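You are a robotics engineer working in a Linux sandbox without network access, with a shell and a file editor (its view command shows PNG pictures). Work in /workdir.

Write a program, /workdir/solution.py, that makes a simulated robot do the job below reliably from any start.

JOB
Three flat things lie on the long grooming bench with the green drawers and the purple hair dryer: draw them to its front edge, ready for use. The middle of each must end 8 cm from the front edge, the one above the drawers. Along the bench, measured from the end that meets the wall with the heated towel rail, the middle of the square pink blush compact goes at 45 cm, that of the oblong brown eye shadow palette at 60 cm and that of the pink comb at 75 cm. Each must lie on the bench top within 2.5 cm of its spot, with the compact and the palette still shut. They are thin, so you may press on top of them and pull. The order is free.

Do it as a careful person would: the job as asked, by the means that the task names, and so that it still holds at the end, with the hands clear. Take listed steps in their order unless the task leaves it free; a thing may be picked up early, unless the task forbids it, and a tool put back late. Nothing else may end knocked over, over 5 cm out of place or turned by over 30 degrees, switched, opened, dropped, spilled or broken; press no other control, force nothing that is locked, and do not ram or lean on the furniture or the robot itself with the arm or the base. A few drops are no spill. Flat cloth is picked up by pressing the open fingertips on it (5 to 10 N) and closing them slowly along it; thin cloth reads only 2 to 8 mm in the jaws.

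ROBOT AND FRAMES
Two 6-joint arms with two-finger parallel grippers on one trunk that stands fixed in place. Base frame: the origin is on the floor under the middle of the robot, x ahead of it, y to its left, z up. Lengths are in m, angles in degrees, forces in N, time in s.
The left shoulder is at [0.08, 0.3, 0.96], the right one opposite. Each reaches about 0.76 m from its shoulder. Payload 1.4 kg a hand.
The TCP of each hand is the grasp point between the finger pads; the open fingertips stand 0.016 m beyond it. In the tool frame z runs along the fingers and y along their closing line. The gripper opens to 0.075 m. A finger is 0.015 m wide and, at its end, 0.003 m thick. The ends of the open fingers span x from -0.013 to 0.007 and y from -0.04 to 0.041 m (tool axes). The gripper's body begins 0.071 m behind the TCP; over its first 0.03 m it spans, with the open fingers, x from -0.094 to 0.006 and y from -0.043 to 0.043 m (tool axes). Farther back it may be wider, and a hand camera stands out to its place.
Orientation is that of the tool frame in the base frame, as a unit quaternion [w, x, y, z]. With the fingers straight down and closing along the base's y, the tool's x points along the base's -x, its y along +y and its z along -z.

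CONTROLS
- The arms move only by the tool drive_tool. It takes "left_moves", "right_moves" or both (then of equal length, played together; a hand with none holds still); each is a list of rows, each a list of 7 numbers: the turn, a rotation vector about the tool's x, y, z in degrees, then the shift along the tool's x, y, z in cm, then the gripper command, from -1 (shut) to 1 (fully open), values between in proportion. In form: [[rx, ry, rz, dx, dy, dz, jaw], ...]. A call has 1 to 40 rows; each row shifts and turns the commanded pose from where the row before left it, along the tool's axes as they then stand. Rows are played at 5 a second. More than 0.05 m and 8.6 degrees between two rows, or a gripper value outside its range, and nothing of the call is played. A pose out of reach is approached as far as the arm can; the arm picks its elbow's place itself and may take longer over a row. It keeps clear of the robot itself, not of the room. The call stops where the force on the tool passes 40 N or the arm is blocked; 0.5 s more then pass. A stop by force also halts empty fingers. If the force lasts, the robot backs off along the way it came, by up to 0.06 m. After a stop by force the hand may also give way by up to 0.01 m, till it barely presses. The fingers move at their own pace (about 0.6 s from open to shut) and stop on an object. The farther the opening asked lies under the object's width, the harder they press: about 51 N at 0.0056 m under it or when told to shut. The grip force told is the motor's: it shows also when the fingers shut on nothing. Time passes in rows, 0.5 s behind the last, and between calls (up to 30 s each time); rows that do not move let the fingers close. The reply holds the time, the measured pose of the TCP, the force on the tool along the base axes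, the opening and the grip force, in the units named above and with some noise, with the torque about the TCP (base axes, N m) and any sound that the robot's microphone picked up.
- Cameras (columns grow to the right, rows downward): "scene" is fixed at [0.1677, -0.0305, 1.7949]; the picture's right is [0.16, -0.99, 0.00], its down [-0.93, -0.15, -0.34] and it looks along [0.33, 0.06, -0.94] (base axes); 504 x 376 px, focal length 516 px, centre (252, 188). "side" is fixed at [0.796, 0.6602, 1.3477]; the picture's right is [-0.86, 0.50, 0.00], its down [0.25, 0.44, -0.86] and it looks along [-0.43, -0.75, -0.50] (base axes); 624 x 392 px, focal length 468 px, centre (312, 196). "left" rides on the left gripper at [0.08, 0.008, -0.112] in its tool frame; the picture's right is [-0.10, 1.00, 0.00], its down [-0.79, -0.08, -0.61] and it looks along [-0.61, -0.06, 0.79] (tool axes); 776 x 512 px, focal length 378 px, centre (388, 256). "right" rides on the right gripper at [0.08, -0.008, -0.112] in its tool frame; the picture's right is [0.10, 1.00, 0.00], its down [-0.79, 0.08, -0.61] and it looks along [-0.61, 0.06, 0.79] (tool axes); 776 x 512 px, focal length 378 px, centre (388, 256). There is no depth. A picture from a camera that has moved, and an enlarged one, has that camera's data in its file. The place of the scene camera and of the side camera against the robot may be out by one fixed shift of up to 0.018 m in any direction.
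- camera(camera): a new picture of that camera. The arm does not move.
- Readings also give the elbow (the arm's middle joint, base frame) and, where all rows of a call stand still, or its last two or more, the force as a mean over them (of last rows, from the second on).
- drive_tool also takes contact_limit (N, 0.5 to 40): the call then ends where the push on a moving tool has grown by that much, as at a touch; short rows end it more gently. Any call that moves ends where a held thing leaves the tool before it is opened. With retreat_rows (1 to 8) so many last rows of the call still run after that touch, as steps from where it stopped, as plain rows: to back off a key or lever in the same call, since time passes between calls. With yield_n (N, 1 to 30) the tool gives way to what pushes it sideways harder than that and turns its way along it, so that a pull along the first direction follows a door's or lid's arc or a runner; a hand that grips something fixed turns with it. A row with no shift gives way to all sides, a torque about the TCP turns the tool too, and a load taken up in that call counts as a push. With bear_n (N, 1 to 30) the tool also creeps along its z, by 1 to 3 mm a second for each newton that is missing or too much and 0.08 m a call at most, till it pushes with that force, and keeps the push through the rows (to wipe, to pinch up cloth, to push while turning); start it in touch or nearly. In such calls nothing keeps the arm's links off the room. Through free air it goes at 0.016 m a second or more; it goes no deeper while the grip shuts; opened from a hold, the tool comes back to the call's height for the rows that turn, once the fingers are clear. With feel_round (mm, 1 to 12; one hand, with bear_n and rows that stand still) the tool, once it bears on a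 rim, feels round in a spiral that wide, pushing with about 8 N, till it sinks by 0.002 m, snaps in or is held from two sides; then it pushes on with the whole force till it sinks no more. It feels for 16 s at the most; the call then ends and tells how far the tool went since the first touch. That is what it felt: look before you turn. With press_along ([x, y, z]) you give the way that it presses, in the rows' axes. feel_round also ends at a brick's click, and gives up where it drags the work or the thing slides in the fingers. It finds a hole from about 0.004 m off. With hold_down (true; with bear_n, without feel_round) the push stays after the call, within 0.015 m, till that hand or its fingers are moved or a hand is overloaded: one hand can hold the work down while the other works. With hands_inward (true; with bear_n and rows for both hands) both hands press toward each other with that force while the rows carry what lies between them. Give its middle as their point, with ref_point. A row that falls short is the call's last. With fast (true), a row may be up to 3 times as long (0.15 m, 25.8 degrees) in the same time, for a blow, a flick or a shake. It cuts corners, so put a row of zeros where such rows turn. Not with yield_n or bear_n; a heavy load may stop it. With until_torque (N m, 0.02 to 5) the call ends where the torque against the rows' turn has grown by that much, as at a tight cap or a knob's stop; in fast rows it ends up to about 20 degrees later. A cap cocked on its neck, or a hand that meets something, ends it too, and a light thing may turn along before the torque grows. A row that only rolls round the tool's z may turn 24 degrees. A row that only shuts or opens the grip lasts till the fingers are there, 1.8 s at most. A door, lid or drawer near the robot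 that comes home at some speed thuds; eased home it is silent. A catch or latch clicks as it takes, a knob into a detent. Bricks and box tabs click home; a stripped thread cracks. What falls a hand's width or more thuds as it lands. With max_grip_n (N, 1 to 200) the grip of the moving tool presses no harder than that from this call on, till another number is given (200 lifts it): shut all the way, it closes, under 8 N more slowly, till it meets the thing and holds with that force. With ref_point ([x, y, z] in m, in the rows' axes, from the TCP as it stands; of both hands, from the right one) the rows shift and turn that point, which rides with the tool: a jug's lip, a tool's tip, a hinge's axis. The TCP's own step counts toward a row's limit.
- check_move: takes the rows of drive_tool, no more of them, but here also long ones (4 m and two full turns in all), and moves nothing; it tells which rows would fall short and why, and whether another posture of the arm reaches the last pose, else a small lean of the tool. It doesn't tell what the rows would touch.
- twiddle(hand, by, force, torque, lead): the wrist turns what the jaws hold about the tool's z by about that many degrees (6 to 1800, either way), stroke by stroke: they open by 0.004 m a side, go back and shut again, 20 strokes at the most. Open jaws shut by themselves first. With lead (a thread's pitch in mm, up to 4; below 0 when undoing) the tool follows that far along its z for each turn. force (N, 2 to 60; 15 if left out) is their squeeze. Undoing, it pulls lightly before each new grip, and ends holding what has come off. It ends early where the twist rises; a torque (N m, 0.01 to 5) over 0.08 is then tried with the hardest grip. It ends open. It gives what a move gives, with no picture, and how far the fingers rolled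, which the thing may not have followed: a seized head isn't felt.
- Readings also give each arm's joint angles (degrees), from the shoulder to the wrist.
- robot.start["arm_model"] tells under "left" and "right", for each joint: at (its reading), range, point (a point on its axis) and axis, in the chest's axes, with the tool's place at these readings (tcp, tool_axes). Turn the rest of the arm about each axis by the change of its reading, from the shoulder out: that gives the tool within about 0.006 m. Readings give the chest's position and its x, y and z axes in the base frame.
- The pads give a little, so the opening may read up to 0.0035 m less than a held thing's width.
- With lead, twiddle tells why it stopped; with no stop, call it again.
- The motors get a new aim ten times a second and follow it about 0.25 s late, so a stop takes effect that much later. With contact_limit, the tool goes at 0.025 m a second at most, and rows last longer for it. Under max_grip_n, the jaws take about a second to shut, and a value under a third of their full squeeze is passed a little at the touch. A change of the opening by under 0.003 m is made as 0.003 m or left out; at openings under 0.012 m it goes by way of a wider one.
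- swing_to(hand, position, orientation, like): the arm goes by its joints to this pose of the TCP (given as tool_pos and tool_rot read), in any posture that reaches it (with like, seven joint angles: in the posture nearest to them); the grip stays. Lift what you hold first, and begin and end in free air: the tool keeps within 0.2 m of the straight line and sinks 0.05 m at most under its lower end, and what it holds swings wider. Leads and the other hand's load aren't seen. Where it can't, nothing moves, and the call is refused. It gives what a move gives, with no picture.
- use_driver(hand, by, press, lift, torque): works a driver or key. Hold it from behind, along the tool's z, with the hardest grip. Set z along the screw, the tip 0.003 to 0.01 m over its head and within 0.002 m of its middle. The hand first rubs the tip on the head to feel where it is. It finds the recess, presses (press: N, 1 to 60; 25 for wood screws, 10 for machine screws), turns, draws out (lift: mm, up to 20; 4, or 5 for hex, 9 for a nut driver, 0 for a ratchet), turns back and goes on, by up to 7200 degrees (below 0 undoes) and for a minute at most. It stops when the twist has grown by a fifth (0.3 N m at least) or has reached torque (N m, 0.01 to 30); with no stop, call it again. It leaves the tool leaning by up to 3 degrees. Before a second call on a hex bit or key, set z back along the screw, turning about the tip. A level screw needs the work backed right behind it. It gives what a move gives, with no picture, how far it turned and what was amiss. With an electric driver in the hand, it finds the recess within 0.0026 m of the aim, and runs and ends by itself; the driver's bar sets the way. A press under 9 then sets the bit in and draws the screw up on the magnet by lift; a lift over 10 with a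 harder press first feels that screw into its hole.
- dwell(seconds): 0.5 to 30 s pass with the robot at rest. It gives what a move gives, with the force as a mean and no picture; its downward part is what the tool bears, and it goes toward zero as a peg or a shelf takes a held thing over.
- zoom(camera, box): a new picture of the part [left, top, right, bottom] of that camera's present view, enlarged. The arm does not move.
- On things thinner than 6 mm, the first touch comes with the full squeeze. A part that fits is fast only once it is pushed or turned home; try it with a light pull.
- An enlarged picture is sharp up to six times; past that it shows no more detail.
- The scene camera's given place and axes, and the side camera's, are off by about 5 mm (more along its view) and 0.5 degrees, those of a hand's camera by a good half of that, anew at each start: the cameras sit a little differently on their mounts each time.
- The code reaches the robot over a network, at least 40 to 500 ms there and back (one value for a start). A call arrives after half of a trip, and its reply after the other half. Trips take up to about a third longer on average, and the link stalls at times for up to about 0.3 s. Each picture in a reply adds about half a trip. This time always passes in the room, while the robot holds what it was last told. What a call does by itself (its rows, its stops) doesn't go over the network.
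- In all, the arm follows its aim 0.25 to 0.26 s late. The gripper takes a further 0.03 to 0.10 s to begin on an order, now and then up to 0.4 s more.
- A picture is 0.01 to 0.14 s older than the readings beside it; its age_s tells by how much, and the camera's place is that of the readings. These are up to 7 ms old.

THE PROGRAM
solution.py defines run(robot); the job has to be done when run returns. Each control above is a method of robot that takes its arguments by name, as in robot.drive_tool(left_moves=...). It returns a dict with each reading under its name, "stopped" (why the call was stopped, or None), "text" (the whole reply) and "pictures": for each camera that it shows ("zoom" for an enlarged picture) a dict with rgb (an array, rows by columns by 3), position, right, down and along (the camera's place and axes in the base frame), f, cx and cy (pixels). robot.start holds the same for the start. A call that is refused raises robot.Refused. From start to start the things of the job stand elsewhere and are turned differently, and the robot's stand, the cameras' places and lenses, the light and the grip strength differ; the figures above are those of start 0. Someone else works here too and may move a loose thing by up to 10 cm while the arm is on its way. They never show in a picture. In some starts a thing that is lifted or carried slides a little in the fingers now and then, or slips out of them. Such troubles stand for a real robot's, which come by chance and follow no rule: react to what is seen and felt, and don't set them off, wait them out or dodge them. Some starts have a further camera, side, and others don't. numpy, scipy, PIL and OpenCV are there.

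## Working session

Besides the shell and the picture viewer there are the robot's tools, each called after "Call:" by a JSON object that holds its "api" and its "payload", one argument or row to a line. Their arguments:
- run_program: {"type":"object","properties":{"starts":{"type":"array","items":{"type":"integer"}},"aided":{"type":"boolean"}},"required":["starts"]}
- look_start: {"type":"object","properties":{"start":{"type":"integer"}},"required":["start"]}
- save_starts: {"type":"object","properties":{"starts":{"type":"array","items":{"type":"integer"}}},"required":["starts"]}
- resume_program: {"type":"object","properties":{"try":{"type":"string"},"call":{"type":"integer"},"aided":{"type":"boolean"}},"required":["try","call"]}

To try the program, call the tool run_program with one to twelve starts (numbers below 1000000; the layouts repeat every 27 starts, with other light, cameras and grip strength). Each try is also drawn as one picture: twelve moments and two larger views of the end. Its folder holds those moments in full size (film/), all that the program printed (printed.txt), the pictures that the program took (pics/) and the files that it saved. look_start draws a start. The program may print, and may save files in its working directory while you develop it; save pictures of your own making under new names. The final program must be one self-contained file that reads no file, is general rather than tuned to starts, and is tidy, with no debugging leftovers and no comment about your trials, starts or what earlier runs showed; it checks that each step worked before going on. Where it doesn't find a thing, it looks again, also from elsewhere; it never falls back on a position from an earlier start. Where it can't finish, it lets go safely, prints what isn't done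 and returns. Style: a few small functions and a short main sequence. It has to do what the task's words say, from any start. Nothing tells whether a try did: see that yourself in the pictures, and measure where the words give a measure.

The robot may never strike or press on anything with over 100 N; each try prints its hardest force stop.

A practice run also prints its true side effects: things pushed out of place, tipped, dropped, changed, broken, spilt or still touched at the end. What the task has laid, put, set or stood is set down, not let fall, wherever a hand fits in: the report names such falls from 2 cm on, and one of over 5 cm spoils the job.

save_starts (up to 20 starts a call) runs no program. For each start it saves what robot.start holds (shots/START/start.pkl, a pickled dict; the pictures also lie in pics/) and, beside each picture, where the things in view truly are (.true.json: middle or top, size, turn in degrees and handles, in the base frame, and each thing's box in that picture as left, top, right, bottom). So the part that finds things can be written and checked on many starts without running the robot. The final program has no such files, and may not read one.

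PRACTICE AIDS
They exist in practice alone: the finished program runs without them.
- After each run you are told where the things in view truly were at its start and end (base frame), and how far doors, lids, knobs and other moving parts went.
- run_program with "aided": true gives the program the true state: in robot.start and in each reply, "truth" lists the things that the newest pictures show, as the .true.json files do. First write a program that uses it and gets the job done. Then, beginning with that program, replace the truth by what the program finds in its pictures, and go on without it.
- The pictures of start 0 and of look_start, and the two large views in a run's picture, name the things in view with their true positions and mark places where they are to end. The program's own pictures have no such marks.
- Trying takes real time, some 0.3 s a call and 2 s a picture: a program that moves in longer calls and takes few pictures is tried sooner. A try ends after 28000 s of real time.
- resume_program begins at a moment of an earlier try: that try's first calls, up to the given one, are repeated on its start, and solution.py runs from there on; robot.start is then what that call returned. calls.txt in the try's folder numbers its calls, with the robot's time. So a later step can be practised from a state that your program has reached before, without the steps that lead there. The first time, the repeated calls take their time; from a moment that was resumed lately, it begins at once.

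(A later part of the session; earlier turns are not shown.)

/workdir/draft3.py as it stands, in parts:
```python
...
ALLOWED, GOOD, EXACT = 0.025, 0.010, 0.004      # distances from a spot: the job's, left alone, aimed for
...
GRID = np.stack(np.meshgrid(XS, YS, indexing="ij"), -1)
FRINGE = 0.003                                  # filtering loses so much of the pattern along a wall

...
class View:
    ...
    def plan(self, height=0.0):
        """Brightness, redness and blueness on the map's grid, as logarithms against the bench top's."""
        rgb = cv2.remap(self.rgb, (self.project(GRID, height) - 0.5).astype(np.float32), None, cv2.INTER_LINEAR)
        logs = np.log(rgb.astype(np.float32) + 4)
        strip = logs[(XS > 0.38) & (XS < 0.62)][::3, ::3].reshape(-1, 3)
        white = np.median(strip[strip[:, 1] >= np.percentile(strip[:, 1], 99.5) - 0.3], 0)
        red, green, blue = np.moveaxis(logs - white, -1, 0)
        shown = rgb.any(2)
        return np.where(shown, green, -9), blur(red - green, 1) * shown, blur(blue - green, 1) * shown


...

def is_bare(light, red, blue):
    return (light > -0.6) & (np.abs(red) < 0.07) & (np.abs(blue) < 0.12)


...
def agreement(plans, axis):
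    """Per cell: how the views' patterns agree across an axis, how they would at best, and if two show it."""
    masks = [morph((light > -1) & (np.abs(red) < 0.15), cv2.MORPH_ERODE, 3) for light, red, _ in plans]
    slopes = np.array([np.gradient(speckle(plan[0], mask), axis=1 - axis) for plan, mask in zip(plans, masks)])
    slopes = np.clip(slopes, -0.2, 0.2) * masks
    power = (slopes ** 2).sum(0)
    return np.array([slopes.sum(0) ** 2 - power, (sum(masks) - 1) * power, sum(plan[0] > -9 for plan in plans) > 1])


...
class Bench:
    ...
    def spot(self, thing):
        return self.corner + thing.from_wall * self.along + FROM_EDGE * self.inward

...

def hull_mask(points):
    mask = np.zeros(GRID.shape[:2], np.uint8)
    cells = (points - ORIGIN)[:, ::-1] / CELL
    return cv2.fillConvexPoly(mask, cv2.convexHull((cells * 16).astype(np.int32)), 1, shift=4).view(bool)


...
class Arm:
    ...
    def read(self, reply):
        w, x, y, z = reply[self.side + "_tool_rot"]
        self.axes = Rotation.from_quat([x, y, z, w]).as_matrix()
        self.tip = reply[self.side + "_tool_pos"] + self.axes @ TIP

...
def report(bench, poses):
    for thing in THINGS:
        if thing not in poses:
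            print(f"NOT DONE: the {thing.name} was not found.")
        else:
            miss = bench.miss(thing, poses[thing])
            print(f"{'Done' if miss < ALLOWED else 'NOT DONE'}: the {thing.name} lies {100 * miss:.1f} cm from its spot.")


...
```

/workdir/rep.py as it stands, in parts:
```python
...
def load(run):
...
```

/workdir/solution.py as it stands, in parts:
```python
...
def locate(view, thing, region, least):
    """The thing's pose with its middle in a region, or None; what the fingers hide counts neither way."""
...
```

```bash
cd /workdir && python3 - <<'E'
s=open('draft3.py').read()
def rep(a,b,n=1):
    global s
    assert s.count(a)==n,(a,s.count(a))
    s=s.replace(a,b)
rep("np.where(shown, green, -9)","np.where(shown, green, UNSEEN)")
rep("plan[0] > -9","plan[0] > UNSEEN",2)
rep('''FRINGE = 0.003 ''','''UNSEEN = -9                                     # the brightness of a cell outside the picture
FRINGE = 0.003 ''')
rep('''            print(f"{'Done' if miss < ALLOWED else 'NOT DONE'}: the {thing.name} lies {100 * miss:.1f} cm from its spot.")''',
'''            verdict = "Done" if miss < ALLOWED else "NOT DONE"
            print(f"{verdict}: the {thing.name} lies {100 * miss:.1f} cm from its spot.")''')
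rep('''def is_bare(light, red, blue):
''','''def is_bare(light, red, blue):
    """Where a plan shows the bare bench top: light and without colour."""
''')
rep('''def hull_mask(points):
''','''def hull_mask(points):
    """The map's cells within the convex hull of some points."""
''')
open('draft3.py','w').write(s)
open('solution.py','w').write("\n".join(l for l in s.split("\n") if not l.endswith("# DEV")))
E
awk 'length>120{print FILENAME": "FNR": "length}' solution.py; python3 -c "import solution"; md5sum solution.py
cat > goals.py <<'E'
import sys,numpy as np
def goals(n):
    l=n%27
    e=0.35 if l in(2,7,12,14,15,16,20,22,24,25) else 0.40
    w=-0.632 if l in(2,7,8,9,15,19,21,26) else -0.682 if l in(10,14,20,25) else -0.582
    return np.array([[e+0.08,w+d] for d in(0.45,0.6,0.75)])
for line in sys.stdin:
    a=line.split()
    if a: print(a[0],'layout',int(a[0])%27,'miss mm',(1000*np.linalg.norm(np.array(a[1:],float).reshape(3,2)-goals(int(a[0])),axis=1)).round())
E
```

```text
5ca0fdbad6199f385d59ae0c45e81615  solution.py
```

Call:
{"api": "run_program", "payload": {
  "starts": [55,83,112,140,169,197,225,254,282,310]
}}

```text
start 55: the program ran to its end; ended at 126 s after 86 calls; force stops 0; side effects: none; picture: runs/014_start55/film.png
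truly, at the start (base frame, m): blush compact middle [0.551, -0.072, 0.885], turned -52.0 degrees; brown eye shadow palette middle [0.609, 0.116, 0.884], turned -90.0 degrees; pink comb middle [0.543, 0.307, 0.882], turned -180.0 degrees; clips drawer middle [0.595, -0.281, 0.752], slid to 0.0 (shut 0.0, open 0.39); combs drawer middle [0.595, 0.328, 0.752], slid to 0.0 (shut 0.0, open 0.39); blush compact lid middle [0.551, -0.072, 0.894], turned to -0.0 degrees (shut 0.0, open 125.0); outlet tester middle [0.49, -0.561, 0.999], turned -180.0 degrees; brown eye shadow palette lid middle [0.609, 0.116, 0.892], turned to -0.0 degrees (shut 0.0, open 125.0); silver bangle middle [0.71, 0.28, 0.885], turned 180.0 degrees; silver ring with a purple stone middle [0.701, 0.184, 0.887], turned -170.0 degrees; rollers drawer middle [0.594, -0.281, 0.589], slid to 0.0 (shut 0.0, open 0.39); jewelry drawer middle [0.594, 0.328, 0.589], slid to 0.0 (shut 0.0, open 0.39); ring dish middle [0.705, 0.17, 0.89], turned -180.0 degrees; blue washcloth middle [0.726, -0.266, 0.892], its own corners [[0.796, -0.201, 0.883], [0.787, -0.195, 0.888], [0.781, -0.189, 0.894], [0.794, -0.211, 0.899]], 28% lying open; gold ring with a red stone middle [0.709, 0.156, 0.887], turned -10.0 degrees; hair dryer plug middle [0.62, -0.571, 0.992], turned -180.0 degrees
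truly, at the end (base frame, m): blush compact middle [0.483, -0.134, 0.885], turned -52.0 degrees; brown eye shadow palette middle [0.484, 0.015, 0.884], turned -89.0 degrees; pink comb middle [0.483, 0.164, 0.882], turned -180.0 degrees; blush compact lid middle [0.483, -0.134, 0.894], turned to -0.0 degrees (shut 0.0, open 125.0); outlet tester middle [0.49, -0.561, 0.999], turned -180.0 degrees; bench outlet reset button middle [0.482, -0.583, 1.021], slid to -0.0 (shut 0.0, open 0.003); bench outlet test button middle [0.499, -0.583, 1.021], slid to -0.0 (shut 0.0, open 0.003); brown eye shadow palette lid middle [0.484, 0.015, 0.892], turned to -0.0 degrees (shut 0.0, open 125.0)
truly, parts that move: clips drawer slides from 0 (shut) to 390 (open) mm: 0 at the start, 0 to 0 on the way, 0 at the end; combs drawer slides from 0 (shut) to 390 (open) mm: 0 at the start, 0 to 0 on the way, 0 at the end; blush compact lid turns from 0 (shut) to 125 (open) degrees: -0 at the start, -0 to -0 on the way, -0 at the end; brown eye shadow palette lid turns from 0 (shut) to 125 (open) degrees: -0 at the start, -0 to -0 on the way, -0 at the end; rollers drawer slides from 0 (shut) to 390 (open) mm: 0 at the start, 0 to 0 on the way, 0 at the end; jewelry drawer slides from 0 (shut) to 390 (open) mm: 0 at the start, 0 to 0 on the way, 0 at the end; hair dryer switch slides from 0 (shut) to 22 (open) mm: 0 at the start, 0 to 0 on the way, 0 at the end; bench outlet reset button slides from 0 (shut) to 3 (open) mm: -0 at the start, -0 to -0 on the way, -0 at the end
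Drawing the blush compact with the right hand.
Drawing the eye shadow palette with the left hand.
Drawing the comb with the left hand.
Done: the blush compact lies 0.1 cm from its spot.
Done: the eye shadow palette lies 0.2 cm from its spot.
Done: the comb lies 0.3 cm from its spot.

start 83: the program ran to its end; ended at 133 s after 81 calls; force stops 0; side effects: none; picture: runs/014_start83/film.png
truly, at the start (base frame, m): blush compact middle [0.527, -0.152, 0.885], turned -57.0 degrees; brown eye shadow palette middle [0.53, -0.011, 0.884], turned -90.0 degrees; pink comb middle [0.499, 0.226, 0.882], turned -180.0 degrees; blush compact lid middle [0.527, -0.152, 0.894], turned to -0.0 degrees (shut 0.0, open 125.0); combs drawer middle [0.545, 0.278, 0.752], slid to 0.0 (shut 0.0, open 0.39); clips drawer middle [0.545, -0.331, 0.752], slid to 0.0 (shut 0.0, open 0.39); outlet tester middle [0.44, -0.611, 0.999], turned -180.0 degrees; silver bangle middle [0.66, 0.23, 0.885], turned 180.0 degrees; brown eye shadow palette lid middle [0.53, -0.011, 0.892], turned to -0.0 degrees (shut 0.0, open 125.0); blue toothbrush middle [0.64, 0.449, 0.887], turned -92.0 degrees; hot roller middle [0.65, -0.17, 0.91], turned -180.0 degrees; blue washcloth middle [0.676, -0.316, 0.892], its own corners [[0.746, -0.251, 0.883], [0.737, -0.245, 0.888], [0.731, -0.239, 0.894], [0.744, -0.261, 0.899]], 28% lying open; silver ring with a purple stone middle [0.651, 0.134, 0.887], turned -170.0 degrees; jewelry drawer middle [0.544, 0.278, 0.589], slid to 0.0 (shut 0.0, open 0.39); rollers drawer middle [0.544, -0.331, 0.589], slid to 0.0 (shut 0.0, open 0.39); hot roller middle [0.65, -0.12, 0.91], turned -180.0 degrees
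truly, at the end (base frame, m): blush compact middle [0.432, -0.175, 0.885], turned -56.0 degrees; brown eye shadow palette middle [0.434, -0.025, 0.884], turned -91.0 degrees; pink comb middle [0.432, 0.123, 0.882], turned 180.0 degrees; blush compact lid middle [0.432, -0.175, 0.894], turned to -0.0 degrees (shut 0.0, open 125.0); outlet tester middle [0.44, -0.611, 0.999], turned -180.0 degrees; brown eye shadow palette lid middle [0.434, -0.025, 0.892], turned to -0.0 degrees (shut 0.0, open 125.0)
truly, parts that move: blush compact lid turns from 0 (shut) to 125 (open) degrees: -0 at the start, -0 to -0 on the way, -0 at the end; combs drawer slides from 0 (shut) to 390 (open) mm: 0 at the start, 0 to 0 on the way, 0 at the end; clips drawer slides from 0 (shut) to 390 (open) mm: 0 at the start, 0 to 0 on the way, 0 at the end; brown eye shadow palette lid turns from 0 (shut) to 125 (open) degrees: -0 at the start, -0 to -0 on the way, -0 at the end; jewelry drawer slides from 0 (shut) to 390 (open) mm: 0 at the start, 0 to 0 on the way, 0 at the end; rollers drawer slides from 0 (shut) to 390 (open) mm: 0 at the start, 0 to 0 on the way, 0 at the end; hair dryer switch slides from 0 (shut) to 22 (open) mm: 0 at the start, 0 to 0 on the way, 0 at the end; bench outlet reset button slides from 0 (shut) to 3 (open) mm: -0 at the start, -0 to -0 on the way, -0 at the end
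Drawing the blush compact with the right hand.
Drawing the eye shadow palette with the right hand.
Drawing the comb with the left hand.
Done: the blush compact lies 0.2 cm from its spot.
Done: the eye shadow palette lies 0.3 cm from its spot.
Done: the comb lies 0.0 cm from its spot.

start 112: the program ran to its end; ended at 133 s after 83 calls; force stops 0; side effects: none; picture: runs/014_start112/film.png
truly, at the start (base frame, m): blush compact middle [0.559, -0.127, 0.885], turned -37.0 degrees; brown eye shadow palette middle [0.611, 0.087, 0.884], turned -90.0 degrees; pink comb middle [0.582, 0.33, 0.882], turned -180.0 degrees; blush compact lid middle [0.559, -0.127, 0.894], turned to -0.0 degrees (shut 0.0, open 125.0); clips drawer middle [0.595, -0.281, 0.752], slid to 0.0 (shut 0.0, open 0.39); combs drawer middle [0.595, 0.328, 0.752], slid to 0.0 (shut 0.0, open 0.39); outlet tester middle [0.49, -0.561, 0.999], turned -180.0 degrees; brown eye shadow palette lid middle [0.611, 0.087, 0.892], turned to -0.0 degrees (shut 0.0, open 125.0); silver bangle middle [0.71, 0.28, 0.885], turned 180.0 degrees; silver ring with a purple stone middle [0.701, 0.184, 0.887], turned -170.0 degrees; rollers drawer middle [0.594, -0.281, 0.589], slid to 0.0 (shut 0.0, open 0.39); jewelry drawer middle [0.594, 0.328, 0.589], slid to 0.0 (shut 0.0, open 0.39); ring dish middle [0.705, 0.17, 0.89], turned -180.0 degrees; blue washcloth middle [0.726, -0.266, 0.892], its own corners [[0.796, -0.201, 0.883], [0.787, -0.195, 0.888], [0.781, -0.189, 0.894], [0.794, -0.211, 0.899]], 28% lying open; gold ring with a red stone middle [0.709, 0.156, 0.887], turned -10.0 degrees; hair dryer plug middle [0.62, -0.571, 0.992], turned -180.0 degrees
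truly, at the end (base frame, m): blush compact middle [0.482, -0.13, 0.885], turned -38.0 degrees; brown eye shadow palette middle [0.484, 0.017, 0.884], turned -90.0 degrees; pink comb middle [0.483, 0.166, 0.882], turned 180.0 degrees; blush compact lid middle [0.482, -0.13, 0.894], turned to -0.0 degrees (shut 0.0, open 125.0); outlet tester middle [0.49, -0.561, 0.999], turned -180.0 degrees; bench outlet reset button middle [0.482, -0.583, 1.021], slid to -0.0 (shut 0.0, open 0.003); bench outlet test button middle [0.499, -0.583, 1.021], slid to -0.0 (shut 0.0, open 0.003); brown eye shadow palette lid middle [0.484, 0.017, 0.892], turned to -0.0 degrees (shut 0.0, open 125.0)
truly, parts that move: blush compact lid turns from 0 (shut) to 125 (open) degrees: -0 at the start, -0 to -0 on the way, -0 at the end; clips drawer slides from 0 (shut) to 390 (open) mm: 0 at the start, 0 to 0 on the way, 0 at the end; combs drawer slides from 0 (shut) to 390 (open) mm: 0 at the start, 0 to 0 on the way, 0 at the end; brown eye shadow palette lid turns from 0 (shut) to 125 (open) degrees: -0 at the start, -0 to -0 on the way, -0 at the end; rollers drawer slides from 0 (shut) to 390 (open) mm: 0 at the start, 0 to 0 on the way, 0 at the end; jewelry drawer slides from 0 (shut) to 390 (open) mm: 0 at the start, 0 to 0 on the way, 0 at the end; hair dryer switch slides from 0 (shut) to 22 (open) mm: 0 at the start, 0 to 0 on the way, 0 at the end; bench outlet reset button slides from 0 (shut) to 3 (open) mm: -0 at the start, -0 to -0 on the way, -0 at the end
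Drawing the blush compact with the right hand.
Drawing the eye shadow palette with the left hand.
Drawing the comb with the left hand.
Done: the blush compact lies 0.2 cm from its spot.
Done: the eye shadow palette lies 0.2 cm from its spot.
Done: the comb lies 0.1 cm from its spot.

start 140: the program ran to its end; ended at 124 s after 80 calls; force stops 0; side effects: none; picture: runs/014_start140/film.png
truly, at the start (base frame, m): blush compact middle [0.554, -0.161, 0.885], turned 44.0 degrees; brown eye shadow palette middle [0.58, 0.082, 0.884], turned -90.0 degrees; pink comb middle [0.535, 0.257, 0.882], turned -180.0 degrees; blush compact lid middle [0.554, -0.161, 0.894], turned to -0.0 degrees (shut 0.0, open 125.0); clips drawer middle [0.595, -0.281, 0.752], slid to 0.0 (shut 0.0, open 0.39); combs drawer middle [0.595, 0.328, 0.752], slid to 0.0 (shut 0.0, open 0.39); outlet tester middle [0.49, -0.561, 0.999], turned -180.0 degrees; brown eye shadow palette lid middle [0.58, 0.082, 0.892], turned to -0.0 degrees (shut 0.0, open 125.0); silver bangle middle [0.71, 0.28, 0.885], turned 180.0 degrees; silver ring with a purple stone middle [0.701, 0.184, 0.887], turned -170.0 degrees; rollers drawer middle [0.594, -0.281, 0.589], slid to 0.0 (shut 0.0, open 0.39); jewelry drawer middle [0.594, 0.328, 0.589], slid to 0.0 (shut 0.0, open 0.39); ring dish middle [0.705, 0.17, 0.89], turned -180.0 degrees; blue washcloth middle [0.726, -0.266, 0.892], its own corners [[0.796, -0.201, 0.883], [0.787, -0.195, 0.888], [0.781, -0.189, 0.894], [0.794, -0.211, 0.899]], 28% lying open; gold ring with a red stone middle [0.709, 0.156, 0.887], turned -10.0 degrees; hair dryer plug middle [0.62, -0.571, 0.992], turned -180.0 degrees
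truly, at the end (base frame, m): blush compact middle [0.481, -0.138, 0.885], turned 43.0 degrees; brown eye shadow palette middle [0.485, 0.014, 0.884], turned -89.0 degrees; pink comb middle [0.483, 0.164, 0.882], turned -180.0 degrees; blush compact lid middle [0.481, -0.138, 0.894], turned to -0.0 degrees (shut 0.0, open 125.0); outlet tester middle [0.49, -0.561, 0.999], turned -180.0 degrees; bench outlet reset button middle [0.482, -0.583, 1.021], slid to -0.0 (shut 0.0, open 0.003); bench outlet test button middle [0.499, -0.583, 1.021], slid to -0.0 (shut 0.0, open 0.003); brown eye shadow palette lid middle [0.485, 0.014, 0.892], turned to -0.0 degrees (shut 0.0, open 125.0)
truly, parts that move: blush compact lid turns from 0 (shut) to 125 (open) degrees: -0 at the start, -0 to -0 on the way, -0 at the end; clips drawer slides from 0 (shut) to 390 (open) mm: 0 at the start, 0 to 0 on the way, 0 at the end; combs drawer slides from 0 (shut) to 390 (open) mm: 0 at the start, 0 to 0 on the way, 0 at the end; brown eye shadow palette lid turns from 0 (shut) to 125 (open) degrees: -0 at the start, -0 to -0 on the way, -0 at the end; rollers drawer slides from 0 (shut) to 390 (open) mm: 0 at the start, 0 to 0 on the way, 0 at the end; jewelry drawer slides from 0 (shut) to 390 (open) mm: 0 at the start, 0 to 0 on the way, 0 at the end; bench outlet reset button slides from 0 (shut) to 3 (open) mm: -0 at the start, -0 to -0 on the way, -0 at the end; bench outlet test button slides from 0 (shut) to 3 (open) mm: -0 at the start, -0 to -0 on the way, -0 at the end
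Drawing the blush compact with the right hand.
Drawing the eye shadow palette with the left hand.
Drawing the comb with the left hand.
Done: the blush compact lies 0.3 cm from its spot.
Done: the eye shadow palette lies 0.3 cm from its spot.
Done: the comb lies 0.0 cm from its spot.

start 169: the program ran to its end; ended at 146 s after 88 calls; force stops 0; side effects: none; picture: runs/014_start169/film.png
truly, at the start (base frame, m): blush compact middle [0.523, -0.152, 0.885], turned 162.0 degrees; grooming bench top [0.65, 0.582, 0.88], turned -180.0 degrees; brown eye shadow palette middle [0.542, 0.07, 0.884], turned -90.0 degrees; pink comb middle [0.494, 0.281, 0.882], turned -180.0 degrees; blush compact lid middle [0.523, -0.152, 0.894], turned to -0.0 degrees (shut 0.0, open 125.0); clips drawer middle [0.545, -0.331, 0.752], slid to 0.0 (shut 0.0, open 0.39); combs drawer middle [0.545, 0.278, 0.752], slid to 0.0 (shut 0.0, open 0.39); brown eye shadow palette lid middle [0.542, 0.07, 0.892], turned to -0.0 degrees (shut 0.0, open 125.0); outlet tester middle [0.44, -0.611, 0.999], turned -180.0 degrees; silver bangle middle [0.66, 0.23, 0.885], turned 180.0 degrees; hot roller middle [0.65, -0.17, 0.91], turned -180.0 degrees; blue toothbrush middle [0.64, 0.449, 0.887], turned -92.0 degrees; blue washcloth middle [0.676, -0.316, 0.892], its own corners [[0.746, -0.251, 0.883], [0.737, -0.245, 0.888], [0.731, -0.239, 0.894], [0.744, -0.261, 0.899]], 28% lying open; rollers drawer middle [0.544, -0.331, 0.589], slid to 0.0 (shut 0.0, open 0.39); jewelry drawer middle [0.544, 0.278, 0.589], slid to 0.0 (shut 0.0, open 0.39); silver ring with a purple stone middle [0.651, 0.134, 0.887], turned -170.0 degrees
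truly, at the end (base frame, m): blush compact middle [0.434, -0.182, 0.885], turned 162.0 degrees; brown eye shadow palette middle [0.433, -0.035, 0.884], turned -91.0 degrees; pink comb middle [0.434, 0.116, 0.882], turned -180.0 degrees; blush compact lid middle [0.434, -0.182, 0.894], turned to -0.0 degrees (shut 0.0, open 125.0); brown eye shadow palette lid middle [0.433, -0.035, 0.892], turned to -0.0 degrees (shut 0.0, open 125.0); outlet tester middle [0.44, -0.611, 0.999], turned -180.0 degrees
truly, parts that move: blush compact lid turns from 0 (shut) to 125 (open) degrees: -0 at the start, -0 to -0 on the way, -0 at the end; clips drawer slides from 0 (shut) to 390 (open) mm: 0 at the start, 0 to 0 on the way, 0 at the end; combs drawer slides from 0 (shut) to 390 (open) mm: 0 at the start, 0 to 0 on the way, 0 at the end; brown eye shadow palette lid turns from 0 (shut) to 125 (open) degrees: -0 at the start, -0 to -0 on the way, -0 at the end; rollers drawer slides from 0 (shut) to 390 (open) mm: 0 at the start, 0 to 0 on the way, 0 at the end; jewelry drawer slides from 0 (shut) to 390 (open) mm: 0 at the start, 0 to 0 on the way, 0 at the end; hair dryer switch slides from 0 (shut) to 22 (open) mm: 0 at the start, 0 to 0 on the way, 0 at the end; bench outlet reset button slides from 0 (shut) to 3 (open) mm: -0 at the start, -0 to -0 on the way, -0 at the end
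Drawing the blush compact with the right hand.
Letting go: the blush compact has moved
Drawing the blush compact with the right hand.
Drawing the eye shadow palette with the left hand.
Drawing the comb with the left hand.
Done: the blush compact lies 0.1 cm from its spot.
Done: the eye shadow palette lies 0.2 cm from its spot.
Done: the comb lies 0.1 cm from its spot.

start 197: the program ran to its end; ended at 119 s after 82 calls; force stops 0; side effects: none; picture: runs/014_start197/film.png
truly, at the start (base frame, m): blush compact middle [0.592, -0.239, 0.885], turned 134.0 degrees; brown eye shadow palette middle [0.596, -0.073, 0.884], turned -90.0 degrees; pink comb middle [0.537, 0.222, 0.882], turned -180.0 degrees; blush compact lid middle [0.592, -0.239, 0.894], turned to -0.0 degrees (shut 0.0, open 125.0); combs drawer middle [0.595, 0.278, 0.752], slid to 0.0 (shut 0.0, open 0.39); clips drawer middle [0.595, -0.331, 0.752], slid to 0.0 (shut 0.0, open 0.39); brown eye shadow palette lid middle [0.596, -0.073, 0.892], turned to -0.0 degrees (shut 0.0, open 125.0); silver bangle middle [0.71, 0.23, 0.885], turned 180.0 degrees; blue toothbrush middle [0.69, 0.449, 0.887], turned -92.0 degrees; jewelry drawer middle [0.594, 0.278, 0.589], slid to 0.0 (shut 0.0, open 0.39); rollers drawer middle [0.594, -0.331, 0.589], slid to 0.0 (shut 0.0, open 0.39); hot roller middle [0.7, -0.17, 0.91], turned -180.0 degrees; blue washcloth middle [0.726, -0.316, 0.892], its own corners [[0.796, -0.251, 0.883], [0.787, -0.245, 0.888], [0.781, -0.239, 0.894], [0.794, -0.261, 0.899]], 28% lying open; silver ring with a purple stone middle [0.701, 0.134, 0.887], turned -170.0 degrees; hot roller middle [0.7, -0.12, 0.91], turned -180.0 degrees; ring dish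 middle [0.705, 0.12, 0.89], turned -180.0 degrees
truly, at the end (base frame, m): blush compact middle [0.484, -0.182, 0.885], turned 133.0 degrees; brown eye shadow palette middle [0.484, -0.028, 0.884], turned -91.0 degrees; pink comb middle [0.483, 0.121, 0.882], turned -180.0 degrees; blush compact lid middle [0.484, -0.182, 0.894], turned to -0.0 degrees (shut 0.0, open 125.0); brown eye shadow palette lid middle [0.484, -0.028, 0.892], turned to -0.0 degrees (shut 0.0, open 125.0); outlet tester middle [0.49, -0.611, 0.999], turned -180.0 degrees; bench outlet reset button middle [0.482, -0.633, 1.021], slid to -0.0 (shut 0.0, open 0.003); bench outlet test button middle [0.499, -0.633, 1.021], slid to -0.0 (shut 0.0, open 0.003)
truly, parts that move: blush compact lid turns from 0 (shut) to 125 (open) degrees: -0 at the start, -0 to -0 on the way, -0 at the end; combs drawer slides from 0 (shut) to 390 (open) mm: 0 at the start, 0 to 0 on the way, 0 at the end; clips drawer slides from 0 (shut) to 390 (open) mm: 0 at the start, 0 to 0 on the way, 0 at the end; brown eye shadow palette lid turns from 0 (shut) to 125 (open) degrees: -0 at the start, -0 to -0 on the way, -0 at the end; jewelry drawer slides from 0 (shut) to 390 (open) mm: 0 at the start, 0 to 0 on the way, 0 at the end; rollers drawer slides from 0 (shut) to 390 (open) mm: 0 at the start, 0 to 0 on the way, 0 at the end; bench outlet reset button slides from 0 (shut) to 3 (open) mm: -0 at the start, -0 to -0 on the way, -0 at the end; bench outlet test button slides from 0 (shut) to 3 (open) mm: -0 at the start, -0 to -0 on the way, -0 at the end
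Drawing the blush compact with the right hand.
Drawing the eye shadow palette with the right hand.
Drawing the comb with the left hand.
Done: the blush compact lies 0.2 cm from its spot.
Done: the eye shadow palette lies 0.3 cm from its spot.
Done: the comb lies 0.1 cm from its spot.

start 225: the program ran to its end; ended at 151 s after 99 calls; force stops 0; side effects: none; picture: runs/014_start225/film.png
truly, at the start (base frame, m): blush compact middle [0.561, -0.104, 0.885], turned 69.0 degrees; brown eye shadow palette middle [0.593, 0.067, 0.884], turned -90.0 degrees; pink comb middle [0.562, 0.184, 0.882], turned -180.0 degrees; clips drawer middle [0.595, -0.331, 0.752], slid to 0.0 (shut 0.0, open 0.39); blush compact lid middle [0.561, -0.104, 0.894], turned to -0.0 degrees (shut 0.0, open 125.0); combs drawer middle [0.595, 0.278, 0.752], slid to 0.0 (shut 0.0, open 0.39); brown eye shadow palette lid middle [0.593, 0.067, 0.892], turned to -0.0 degrees (shut 0.0, open 125.0); outlet tester middle [0.49, -0.611, 0.999], turned -180.0 degrees; silver bangle middle [0.71, 0.23, 0.885], turned 180.0 degrees; rollers drawer middle [0.594, -0.331, 0.589], slid to 0.0 (shut 0.0, open 0.39); hot roller middle [0.7, -0.17, 0.91], turned -180.0 degrees; jewelry drawer middle [0.594, 0.278, 0.589], slid to 0.0 (shut 0.0, open 0.39); blue washcloth middle [0.726, -0.316, 0.892], its own corners [[0.796, -0.251, 0.883], [0.787, -0.245, 0.888], [0.781, -0.239, 0.894], [0.794, -0.261, 0.899]], 28% lying open; silver ring with a purple stone middle [0.701, 0.134, 0.887], turned -170.0 degrees; hot roller middle [0.7, -0.12, 0.91], turned -180.0 degrees; ring dish middle [0.705, 0.12, 0.89], turned -180.0 degrees
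truly, at the end (base frame, m): blush compact middle [0.483, -0.181, 0.885], turned 69.0 degrees; brown eye shadow palette middle [0.481, -0.033, 0.884], turned -90.0 degrees; pink comb middle [0.484, 0.117, 0.882], turned 179.0 degrees; blush compact lid middle [0.483, -0.181, 0.894], turned to -0.0 degrees (shut 0.0, open 125.0); brown eye shadow palette lid middle [0.481, -0.033, 0.892], turned to -0.0 degrees (shut 0.0, open 125.0); outlet tester middle [0.49, -0.611, 0.999], turned -180.0 degrees; bench outlet test button middle [0.499, -0.633, 1.021], slid to -0.0 (shut 0.0, open 0.003)
truly, parts that move: clips drawer slides from 0 (shut) to 390 (open) mm: 0 at the start, 0 to 0 on the way, 0 at the end; blush compact lid turns from 0 (shut) to 125 (open) degrees: -0 at the start, -0 to -0 on the way, -0 at the end; combs drawer slides from 0 (shut) to 390 (open) mm: 0 at the start, 0 to 0 on the way, 0 at the end; brown eye shadow palette lid turns from 0 (shut) to 125 (open) degrees: -0 at the start, -0 to -0 on the way, -0 at the end; rollers drawer slides from 0 (shut) to 390 (open) mm: 0 at the start, 0 to 0 on the way, 0 at the end; jewelry drawer slides from 0 (shut) to 390 (open) mm: 0 at the start, 0 to 0 on the way, 0 at the end; bench outlet reset button slides from 0 (shut) to 3 (open) mm: -0 at the start, -0 to -0 on the way, -0 at the end; bench outlet test button slides from 0 (shut) to 3 (open) mm: -0 at the start, -0 to -0 on the way, -0 at the end
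Drawing the blush compact with the right hand.
Letting go: the blush compact is not seen under the hand
Drawing the blush compact with the right hand.
Drawing the eye shadow palette with the left hand.
Drawing the comb with the left hand.
Done: the blush compact lies 0.1 cm from its spot.
Done: the eye shadow palette lies 0.1 cm from its spot.
Done: the comb lies 0.1 cm from its spot.

start 254: the program ran to its end; ended at 177 s after 95 calls; force stops 0; side effects: none; picture: runs/014_start254/film.png
truly, at the start (base frame, m): blush compact middle [0.606, -0.072, 0.885], turned 118.0 degrees; brown eye shadow palette middle [0.598, 0.054, 0.884], turned -90.0 degrees; pink comb middle [0.524, 0.349, 0.882], turned -180.0 degrees; clips drawer middle [0.595, -0.281, 0.752], slid to 0.0 (shut 0.0, open 0.39); combs drawer middle [0.595, 0.328, 0.752], slid to 0.0 (shut 0.0, open 0.39); outlet tester middle [0.49, -0.561, 0.999], turned -180.0 degrees; blush compact lid middle [0.606, -0.072, 0.894], turned to -0.0 degrees (shut 0.0, open 125.0); brown eye shadow palette lid middle [0.598, 0.054, 0.892], turned to -0.0 degrees (shut 0.0, open 125.0); silver bangle middle [0.71, 0.28, 0.885], turned 180.0 degrees; silver ring with a purple stone middle [0.701, 0.184, 0.887], turned -170.0 degrees; rollers drawer middle [0.594, -0.281, 0.589], slid to 0.0 (shut 0.0, open 0.39); jewelry drawer middle [0.594, 0.328, 0.589], slid to 0.0 (shut 0.0, open 0.39); blue washcloth middle [0.726, -0.266, 0.892], its own corners [[0.796, -0.201, 0.883], [0.787, -0.195, 0.888], [0.781, -0.189, 0.894], [0.794, -0.211, 0.899]], 28% lying open; ring dish middle [0.705, 0.17, 0.89], turned -180.0 degrees; gold ring with a red stone middle [0.709, 0.156, 0.887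], turned -10.0 degrees; hair dryer plug middle [0.62, -0.571, 0.992], turned -180.0 degrees
truly, at the end (base frame, m): blush compact middle [0.482, -0.138, 0.885], turned 118.0 degrees; brown eye shadow palette middle [0.481, 0.01, 0.884], turned -90.0 degrees; pink comb middle [0.482, 0.157, 0.882], turned 180.0 degrees; blush compact lid middle [0.482, -0.138, 0.894], turned to -0.0 degrees (shut 0.0, open 125.0); outlet tester middle [0.49, -0.561, 0.999], turned -180.0 degrees; bench outlet reset button middle [0.482, -0.583, 1.021], slid to -0.0 (shut 0.0, open 0.003); bench outlet test button middle [0.499, -0.583, 1.021], slid to -0.0 (shut 0.0, open 0.003); brown eye shadow palette lid middle [0.481, 0.01, 0.892], turned to -0.0 degrees (shut 0.0, open 125.0)
truly, parts that move: clips drawer slides from 0 (shut) to 390 (open) mm: 0 at the start, 0 to 0 on the way, 0 at the end; combs drawer slides from 0 (shut) to 390 (open) mm: 0 at the start, 0 to 0 on the way, 0 at the end; blush compact lid turns from 0 (shut) to 125 (open) degrees: -0 at the start, -0 to -0 on the way, -0 at the end; brown eye shadow palette lid turns from 0 (shut) to 125 (open) degrees: -0 at the start, -0 to -0 on the way, -0 at the end; rollers drawer slides from 0 (shut) to 390 (open) mm: 0 at the start, 0 to 0 on the way, 0 at the end; jewelry drawer slides from 0 (shut) to 390 (open) mm: 0 at the start, 0 to 0 on the way, 0 at the end; bench outlet reset button slides from 0 (shut) to 3 (open) mm: -0 at the start, -0 to -0 on the way, -0 at the end; bench outlet test button slides from 0 (shut) to 3 (open) mm: -0 at the start, -0 to -0 on the way, -0 at the end
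Drawing the comb with the left hand.
Letting go: the comb has moved
Drawing the comb with the left hand.
Drawing the blush compact with the right hand.
Drawing the eye shadow palette with the left hand.
Done: the blush compact lies 0.2 cm from its spot.
Done: the eye shadow palette lies 0.1 cm from its spot.
Done: the comb lies 0.0 cm from its spot.

start 282: the program ran to its end; ended at 140 s after 92 calls; force stops 0; side effects: none; picture: runs/014_start282/film.png
truly, at the start (base frame, m): blush compact middle [0.551, -0.051, 0.885], turned 155.0 degrees; brown eye shadow palette middle [0.549, 0.096, 0.884], turned -90.0 degrees; pink comb middle [0.504, 0.345, 0.882], turned -180.0 degrees; combs drawer middle [0.545, 0.328, 0.752], slid to 0.0 (shut 0.0, open 0.39); clips drawer middle [0.545, -0.281, 0.752], slid to 0.0 (shut 0.0, open 0.39); outlet tester middle [0.44, -0.561, 0.999], turned -180.0 degrees; brown eye shadow palette lid middle [0.549, 0.096, 0.892], turned to -0.0 degrees (shut 0.0, open 125.0); blush compact lid middle [0.551, -0.051, 0.894], turned to -0.0 degrees (shut 0.0, open 125.0); silver bangle middle [0.66, 0.28, 0.885], turned 180.0 degrees; silver ring with a purple stone middle [0.651, 0.184, 0.887], turned -170.0 degrees; blue washcloth middle [0.676, -0.266, 0.892], its own corners [[0.746, -0.201, 0.883], [0.737, -0.195, 0.888], [0.731, -0.189, 0.894], [0.744, -0.211, 0.899]], 28% lying open; ring dish middle [0.655, 0.17, 0.89], turned -180.0 degrees; gold ring with a red stone middle [0.659, 0.156, 0.887], turned -10.0 degrees; jewelry drawer middle [0.544, 0.328, 0.589], slid to 0.0 (shut 0.0, open 0.39); rollers drawer middle [0.544, -0.281, 0.589], slid to 0.0 (shut 0.0, open 0.39); hot roller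 middle [0.65, -0.12, 0.91], turned -180.0 degrees
truly, at the end (base frame, m): blush compact middle [0.433, -0.133, 0.885], turned 152.0 degrees; brown eye shadow palette middle [0.435, 0.017, 0.884], turned -92.0 degrees; pink comb middle [0.43, 0.166, 0.882], turned 179.0 degrees; blush compact lid middle [0.433, -0.133, 0.894], turned to -0.0 degrees (shut 0.0, open 125.0); outlet tester middle [0.44, -0.561, 0.999], turned -180.0 degrees; bench outlet reset button middle [0.432, -0.583, 1.021], slid to -0.0 (shut 0.0, open 0.003); bench outlet test button middle [0.449, -0.583, 1.021], slid to -0.0 (shut 0.0, open 0.003); brown eye shadow palette lid middle [0.435, 0.017, 0.892], turned to -0.0 degrees (shut 0.0, open 125.0); hair dryer plug middle [0.57, -0.571, 0.992], turned -180.0 degrees
truly, parts that move: combs drawer slides from 0 (shut) to 390 (open) mm: 0 at the start, 0 to 0 on the way, 0 at the end; clips drawer slides from 0 (shut) to 390 (open) mm: 0 at the start, 0 to 0 on the way, 0 at the end; brown eye shadow palette lid turns from 0 (shut) to 125 (open) degrees: -0 at the start, -0 to -0 on the way, -0 at the end; blush compact lid turns from 0 (shut) to 125 (open) degrees: -0 at the start, -0 to -0 on the way, -0 at the end; jewelry drawer slides from 0 (shut) to 390 (open) mm: 0 at the start, 0 to 0 on the way, 0 at the end; rollers drawer slides from 0 (shut) to 390 (open) mm: 0 at the start, 0 to 0 on the way, 0 at the end; hair dryer switch slides from 0 (shut) to 22 (open) mm: 0 at the start, 0 to 0 on the way, 0 at the end; bench outlet reset button slides from 0 (shut) to 3 (open) mm: -0 at the start, -0 to -0 on the way, -0 at the end
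Drawing the blush compact with the right hand.
Letting go: the blush compact is not seen under the hand
Drawing the blush compact with the right hand.
Drawing the eye shadow palette with the left hand.
Drawing the comb with the left hand.
Done: the blush compact lies 0.2 cm from its spot.
Done: the eye shadow palette lies 0.3 cm from its spot.
Done: the comb lies 0.5 cm from its spot.

start 310: the program ran to its end; ended at 150 s after 83 calls; force stops 0; side effects: none; picture: runs/014_start310/film.png
truly, at the start (base frame, m): blush compact middle [0.59, -0.092, 0.885], turned 20.0 degrees; brown eye shadow palette middle [0.585, 0.069, 0.884], turned -90.0 degrees; pink comb middle [0.575, 0.276, 0.882], turned -180.0 degrees; clips drawer middle [0.595, -0.281, 0.752], slid to 0.0 (shut 0.0, open 0.39); combs drawer middle [0.595, 0.328, 0.752], slid to 0.0 (shut 0.0, open 0.39); outlet tester middle [0.49, -0.561, 0.999], turned -180.0 degrees; blush compact lid middle [0.59, -0.092, 0.894], turned to -0.0 degrees (shut 0.0, open 125.0); brown eye shadow palette lid middle [0.585, 0.069, 0.892], turned to -0.0 degrees (shut 0.0, open 125.0); silver bangle middle [0.71, 0.28, 0.885], turned 180.0 degrees; rollers drawer middle [0.594, -0.281, 0.589], slid to 0.0 (shut 0.0, open 0.39); silver ring with a purple stone middle [0.701, 0.184, 0.887], turned -170.0 degrees; blue washcloth middle [0.726, -0.266, 0.892], its own corners [[0.796, -0.201, 0.883], [0.787, -0.195, 0.888], [0.781, -0.189, 0.894], [0.794, -0.211, 0.899]], 28% lying open; jewelry drawer middle [0.594, 0.328, 0.589], slid to 0.0 (shut 0.0, open 0.39); ring dish middle [0.705, 0.17, 0.89], turned -180.0 degrees; gold ring with a red stone middle [0.709, 0.156, 0.887],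 turned -10.0 degrees; hair dryer plug middle [0.62, -0.571, 0.992], turned -180.0 degrees
truly, at the end (base frame, m): blush compact middle [0.483, -0.132, 0.885], turned 19.0 degrees; brown eye shadow palette middle [0.483, 0.016, 0.884], turned -90.0 degrees; pink comb middle [0.483, 0.164, 0.882], turned 180.0 degrees; blush compact lid middle [0.483, -0.132, 0.894], turned to -0.0 degrees (shut 0.0, open 125.0); outlet tester middle [0.49, -0.561, 0.999], turned -180.0 degrees; bench outlet reset button middle [0.482, -0.583, 1.021], slid to -0.0 (shut 0.0, open 0.003); bench outlet test button middle [0.499, -0.583, 1.021], slid to -0.0 (shut 0.0, open 0.003); brown eye shadow palette lid middle [0.483, 0.016, 0.892], turned to -0.0 degrees (shut 0.0, open 125.0)
truly, parts that move: clips drawer slides from 0 (shut) to 390 (open) mm: 0 at the start, 0 to 0 on the way, 0 at the end; combs drawer slides from 0 (shut) to 390 (open) mm: 0 at the start, 0 to 0 on the way, 0 at the end; blush compact lid turns from 0 (shut) to 125 (open) degrees: -0 at the start, -0 to -0 on the way, -0 at the end; brown eye shadow palette lid turns from 0 (shut) to 125 (open) degrees: -0 at the start, -0 to -0 on the way, -0 at the end; rollers drawer slides from 0 (shut) to 390 (open) mm: 0 at the start, 0 to 0 on the way, 0 at the end; jewelry drawer slides from 0 (shut) to 390 (open) mm: 0 at the start, 0 to 0 on the way, 0 at the end; hair dryer switch slides from 0 (shut) to 22 (open) mm: 0 at the start, 0 to 0 on the way, 0 at the end; bench outlet reset button slides from 0 (shut) to 3 (open) mm: -0 at the start, -0 to -0 on the way, -0 at the end
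Drawing the blush compact with the right hand.
Drawing the eye shadow palette with the left hand.
Drawing the comb with the left hand.
Done: the blush compact lies 0.1 cm from its spot.
Done: the eye shadow palette lies 0.2 cm from its spot.
Done: the comb lies 0.3 cm from its spot.
```

```bash
cd /workdir && cp solution.py final1.py; python3 goals.py <<'E'
55 0.483 -0.134 0.484 0.015 0.483 0.164
83 0.432 -0.175 0.434 -0.025 0.432 0.123
112 0.482 -0.13 0.484 0.017 0.483 0.166
140 0.481 -0.138 0.485 0.014 0.483 0.164
169 0.434 -0.182 0.433 -0.035 0.434 0.116
197 0.484 -0.182 0.484 -0.028 0.483 0.121
225 0.483 -0.181 0.481 -0.033 0.484 0.117
254 0.482 -0.138 0.481 0.01 0.482 0.157
282 0.433 -0.133 0.435 0.017 0.43 0.166
310 0.483 -0.132 0.483 0.016 0.483 0.164
E
cat > ev8.py <<'E'
import sys,numpy as np,rep,solution as S
for run in sys.argv[1:]:
    b,o=rep.load(run); print(run,b.corner.round(3))
    for n,v in o[:6]:
        reg=b.region
        print('  ',n,[None if (p:=S.locate(v,t,reg,0.55)) is None else (p[:2]*1000).round().astype(int).tolist() for t in S.THINGS], '' if 'scene' in n else ('tip',((v.pivot+v.error[:3])*1000).round()))
E
python3 ev8.py runs/014_start169 runs/014_start225 > /tmp/a & python3 ev8.py runs/014_start254 runs/014_start282 > /tmp/b; wait; cat /tmp/a /tmp/b
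```

```text
55 layout 1 miss mm [4. 5. 5.]
83 layout 2 miss mm [7. 8. 5.]
112 layout 4 miss mm [3. 4. 4.]
140 layout 5 miss mm [6. 6. 5.]
169 layout 7 miss mm [4. 4. 4.]
197 layout 8 miss mm [4. 6. 4.]
225 layout 9 miss mm [3. 1. 4.]
254 layout 11 miss mm [ 6.  8. 11.]
282 layout 12 miss mm [3. 5. 2.]
310 layout 13 miss mm [3. 4. 5.]
runs/014_start169 [ 0.362 -0.636]
   024_scene.png [[529, -154], [547, 67], [497, 280]] 
   028_right.png [[489, -190], None, None] ('tip', array([ 530., -159.,  945.]))
   032_scene.png [[481, -193], [547, 67], [497, 280]] 
   036_right.png [[482, -194], [544, 66], None] ('tip', array([ 480., -192.,  944.]))
   038_right.png [[482, -194], [544, 66], None] ('tip', array([ 482., -193.,  918.]))
   042_right.png [[485, -193], [544, 69], None] ('tip', array([ 486., -193.,  900.]))
runs/014_start225 [ 0.407 -0.632]
   024_scene.png [[564, -104], [595, 68], [564, 185]] 
   028_right.png [[566, -105], [594, 65], None] ('tip', array([ 565., -106.,  940.]))
   030_right.png [None, [594, 64], None] ('tip', array([ 568., -104.,  920.]))
   034_scene.png [[593, -190], [595, 68], [563, 185]] 
   038_right.png [[594, -191], None, None] ('tip', array([ 589., -188.,  933.]))
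   040_right.png [[594, -191], None, None] ('tip', array([ 596., -192.,  919.]))
runs/014_start254 [ 0.402 -0.588]
   025_scene.png [[611, -71], [603, 56], [529, 354]] 
   029_left.png [None, None, [581, 387]] ('tip', array([528., 359., 925.]))
   033_scene.png [[611, -71], [603, 56], [581, 386]] 
   037_left.png [None, None, [581, 387]] ('tip', array([579., 384., 928.]))
   039_left.png [None, None, [581, 387]] ('tip', array([583., 385., 904.]))
   043_left.png [None, None, [582, 387]] ('tip', array([582., 387., 883.]))
runs/014_start282 [ 0.35  -0.584]
   024_scene.png [[553, -52], [550, 96], [506, 345]] 
   028_right.png [[552, -52], None, None] ('tip', array([547., -50., 944.]))
   030_right.png [None, None, None] ('tip', array([551., -52., 919.]))
   034_scene.png [[462, -28], [550, 96], [506, 345]] 
   038_right.png [[463, -30], [549, 93], None] ('tip', array([461., -29., 932.]))
   040_right.png [[462, -29], [549, 92], None] ('tip', array([463., -30., 918.]))
```

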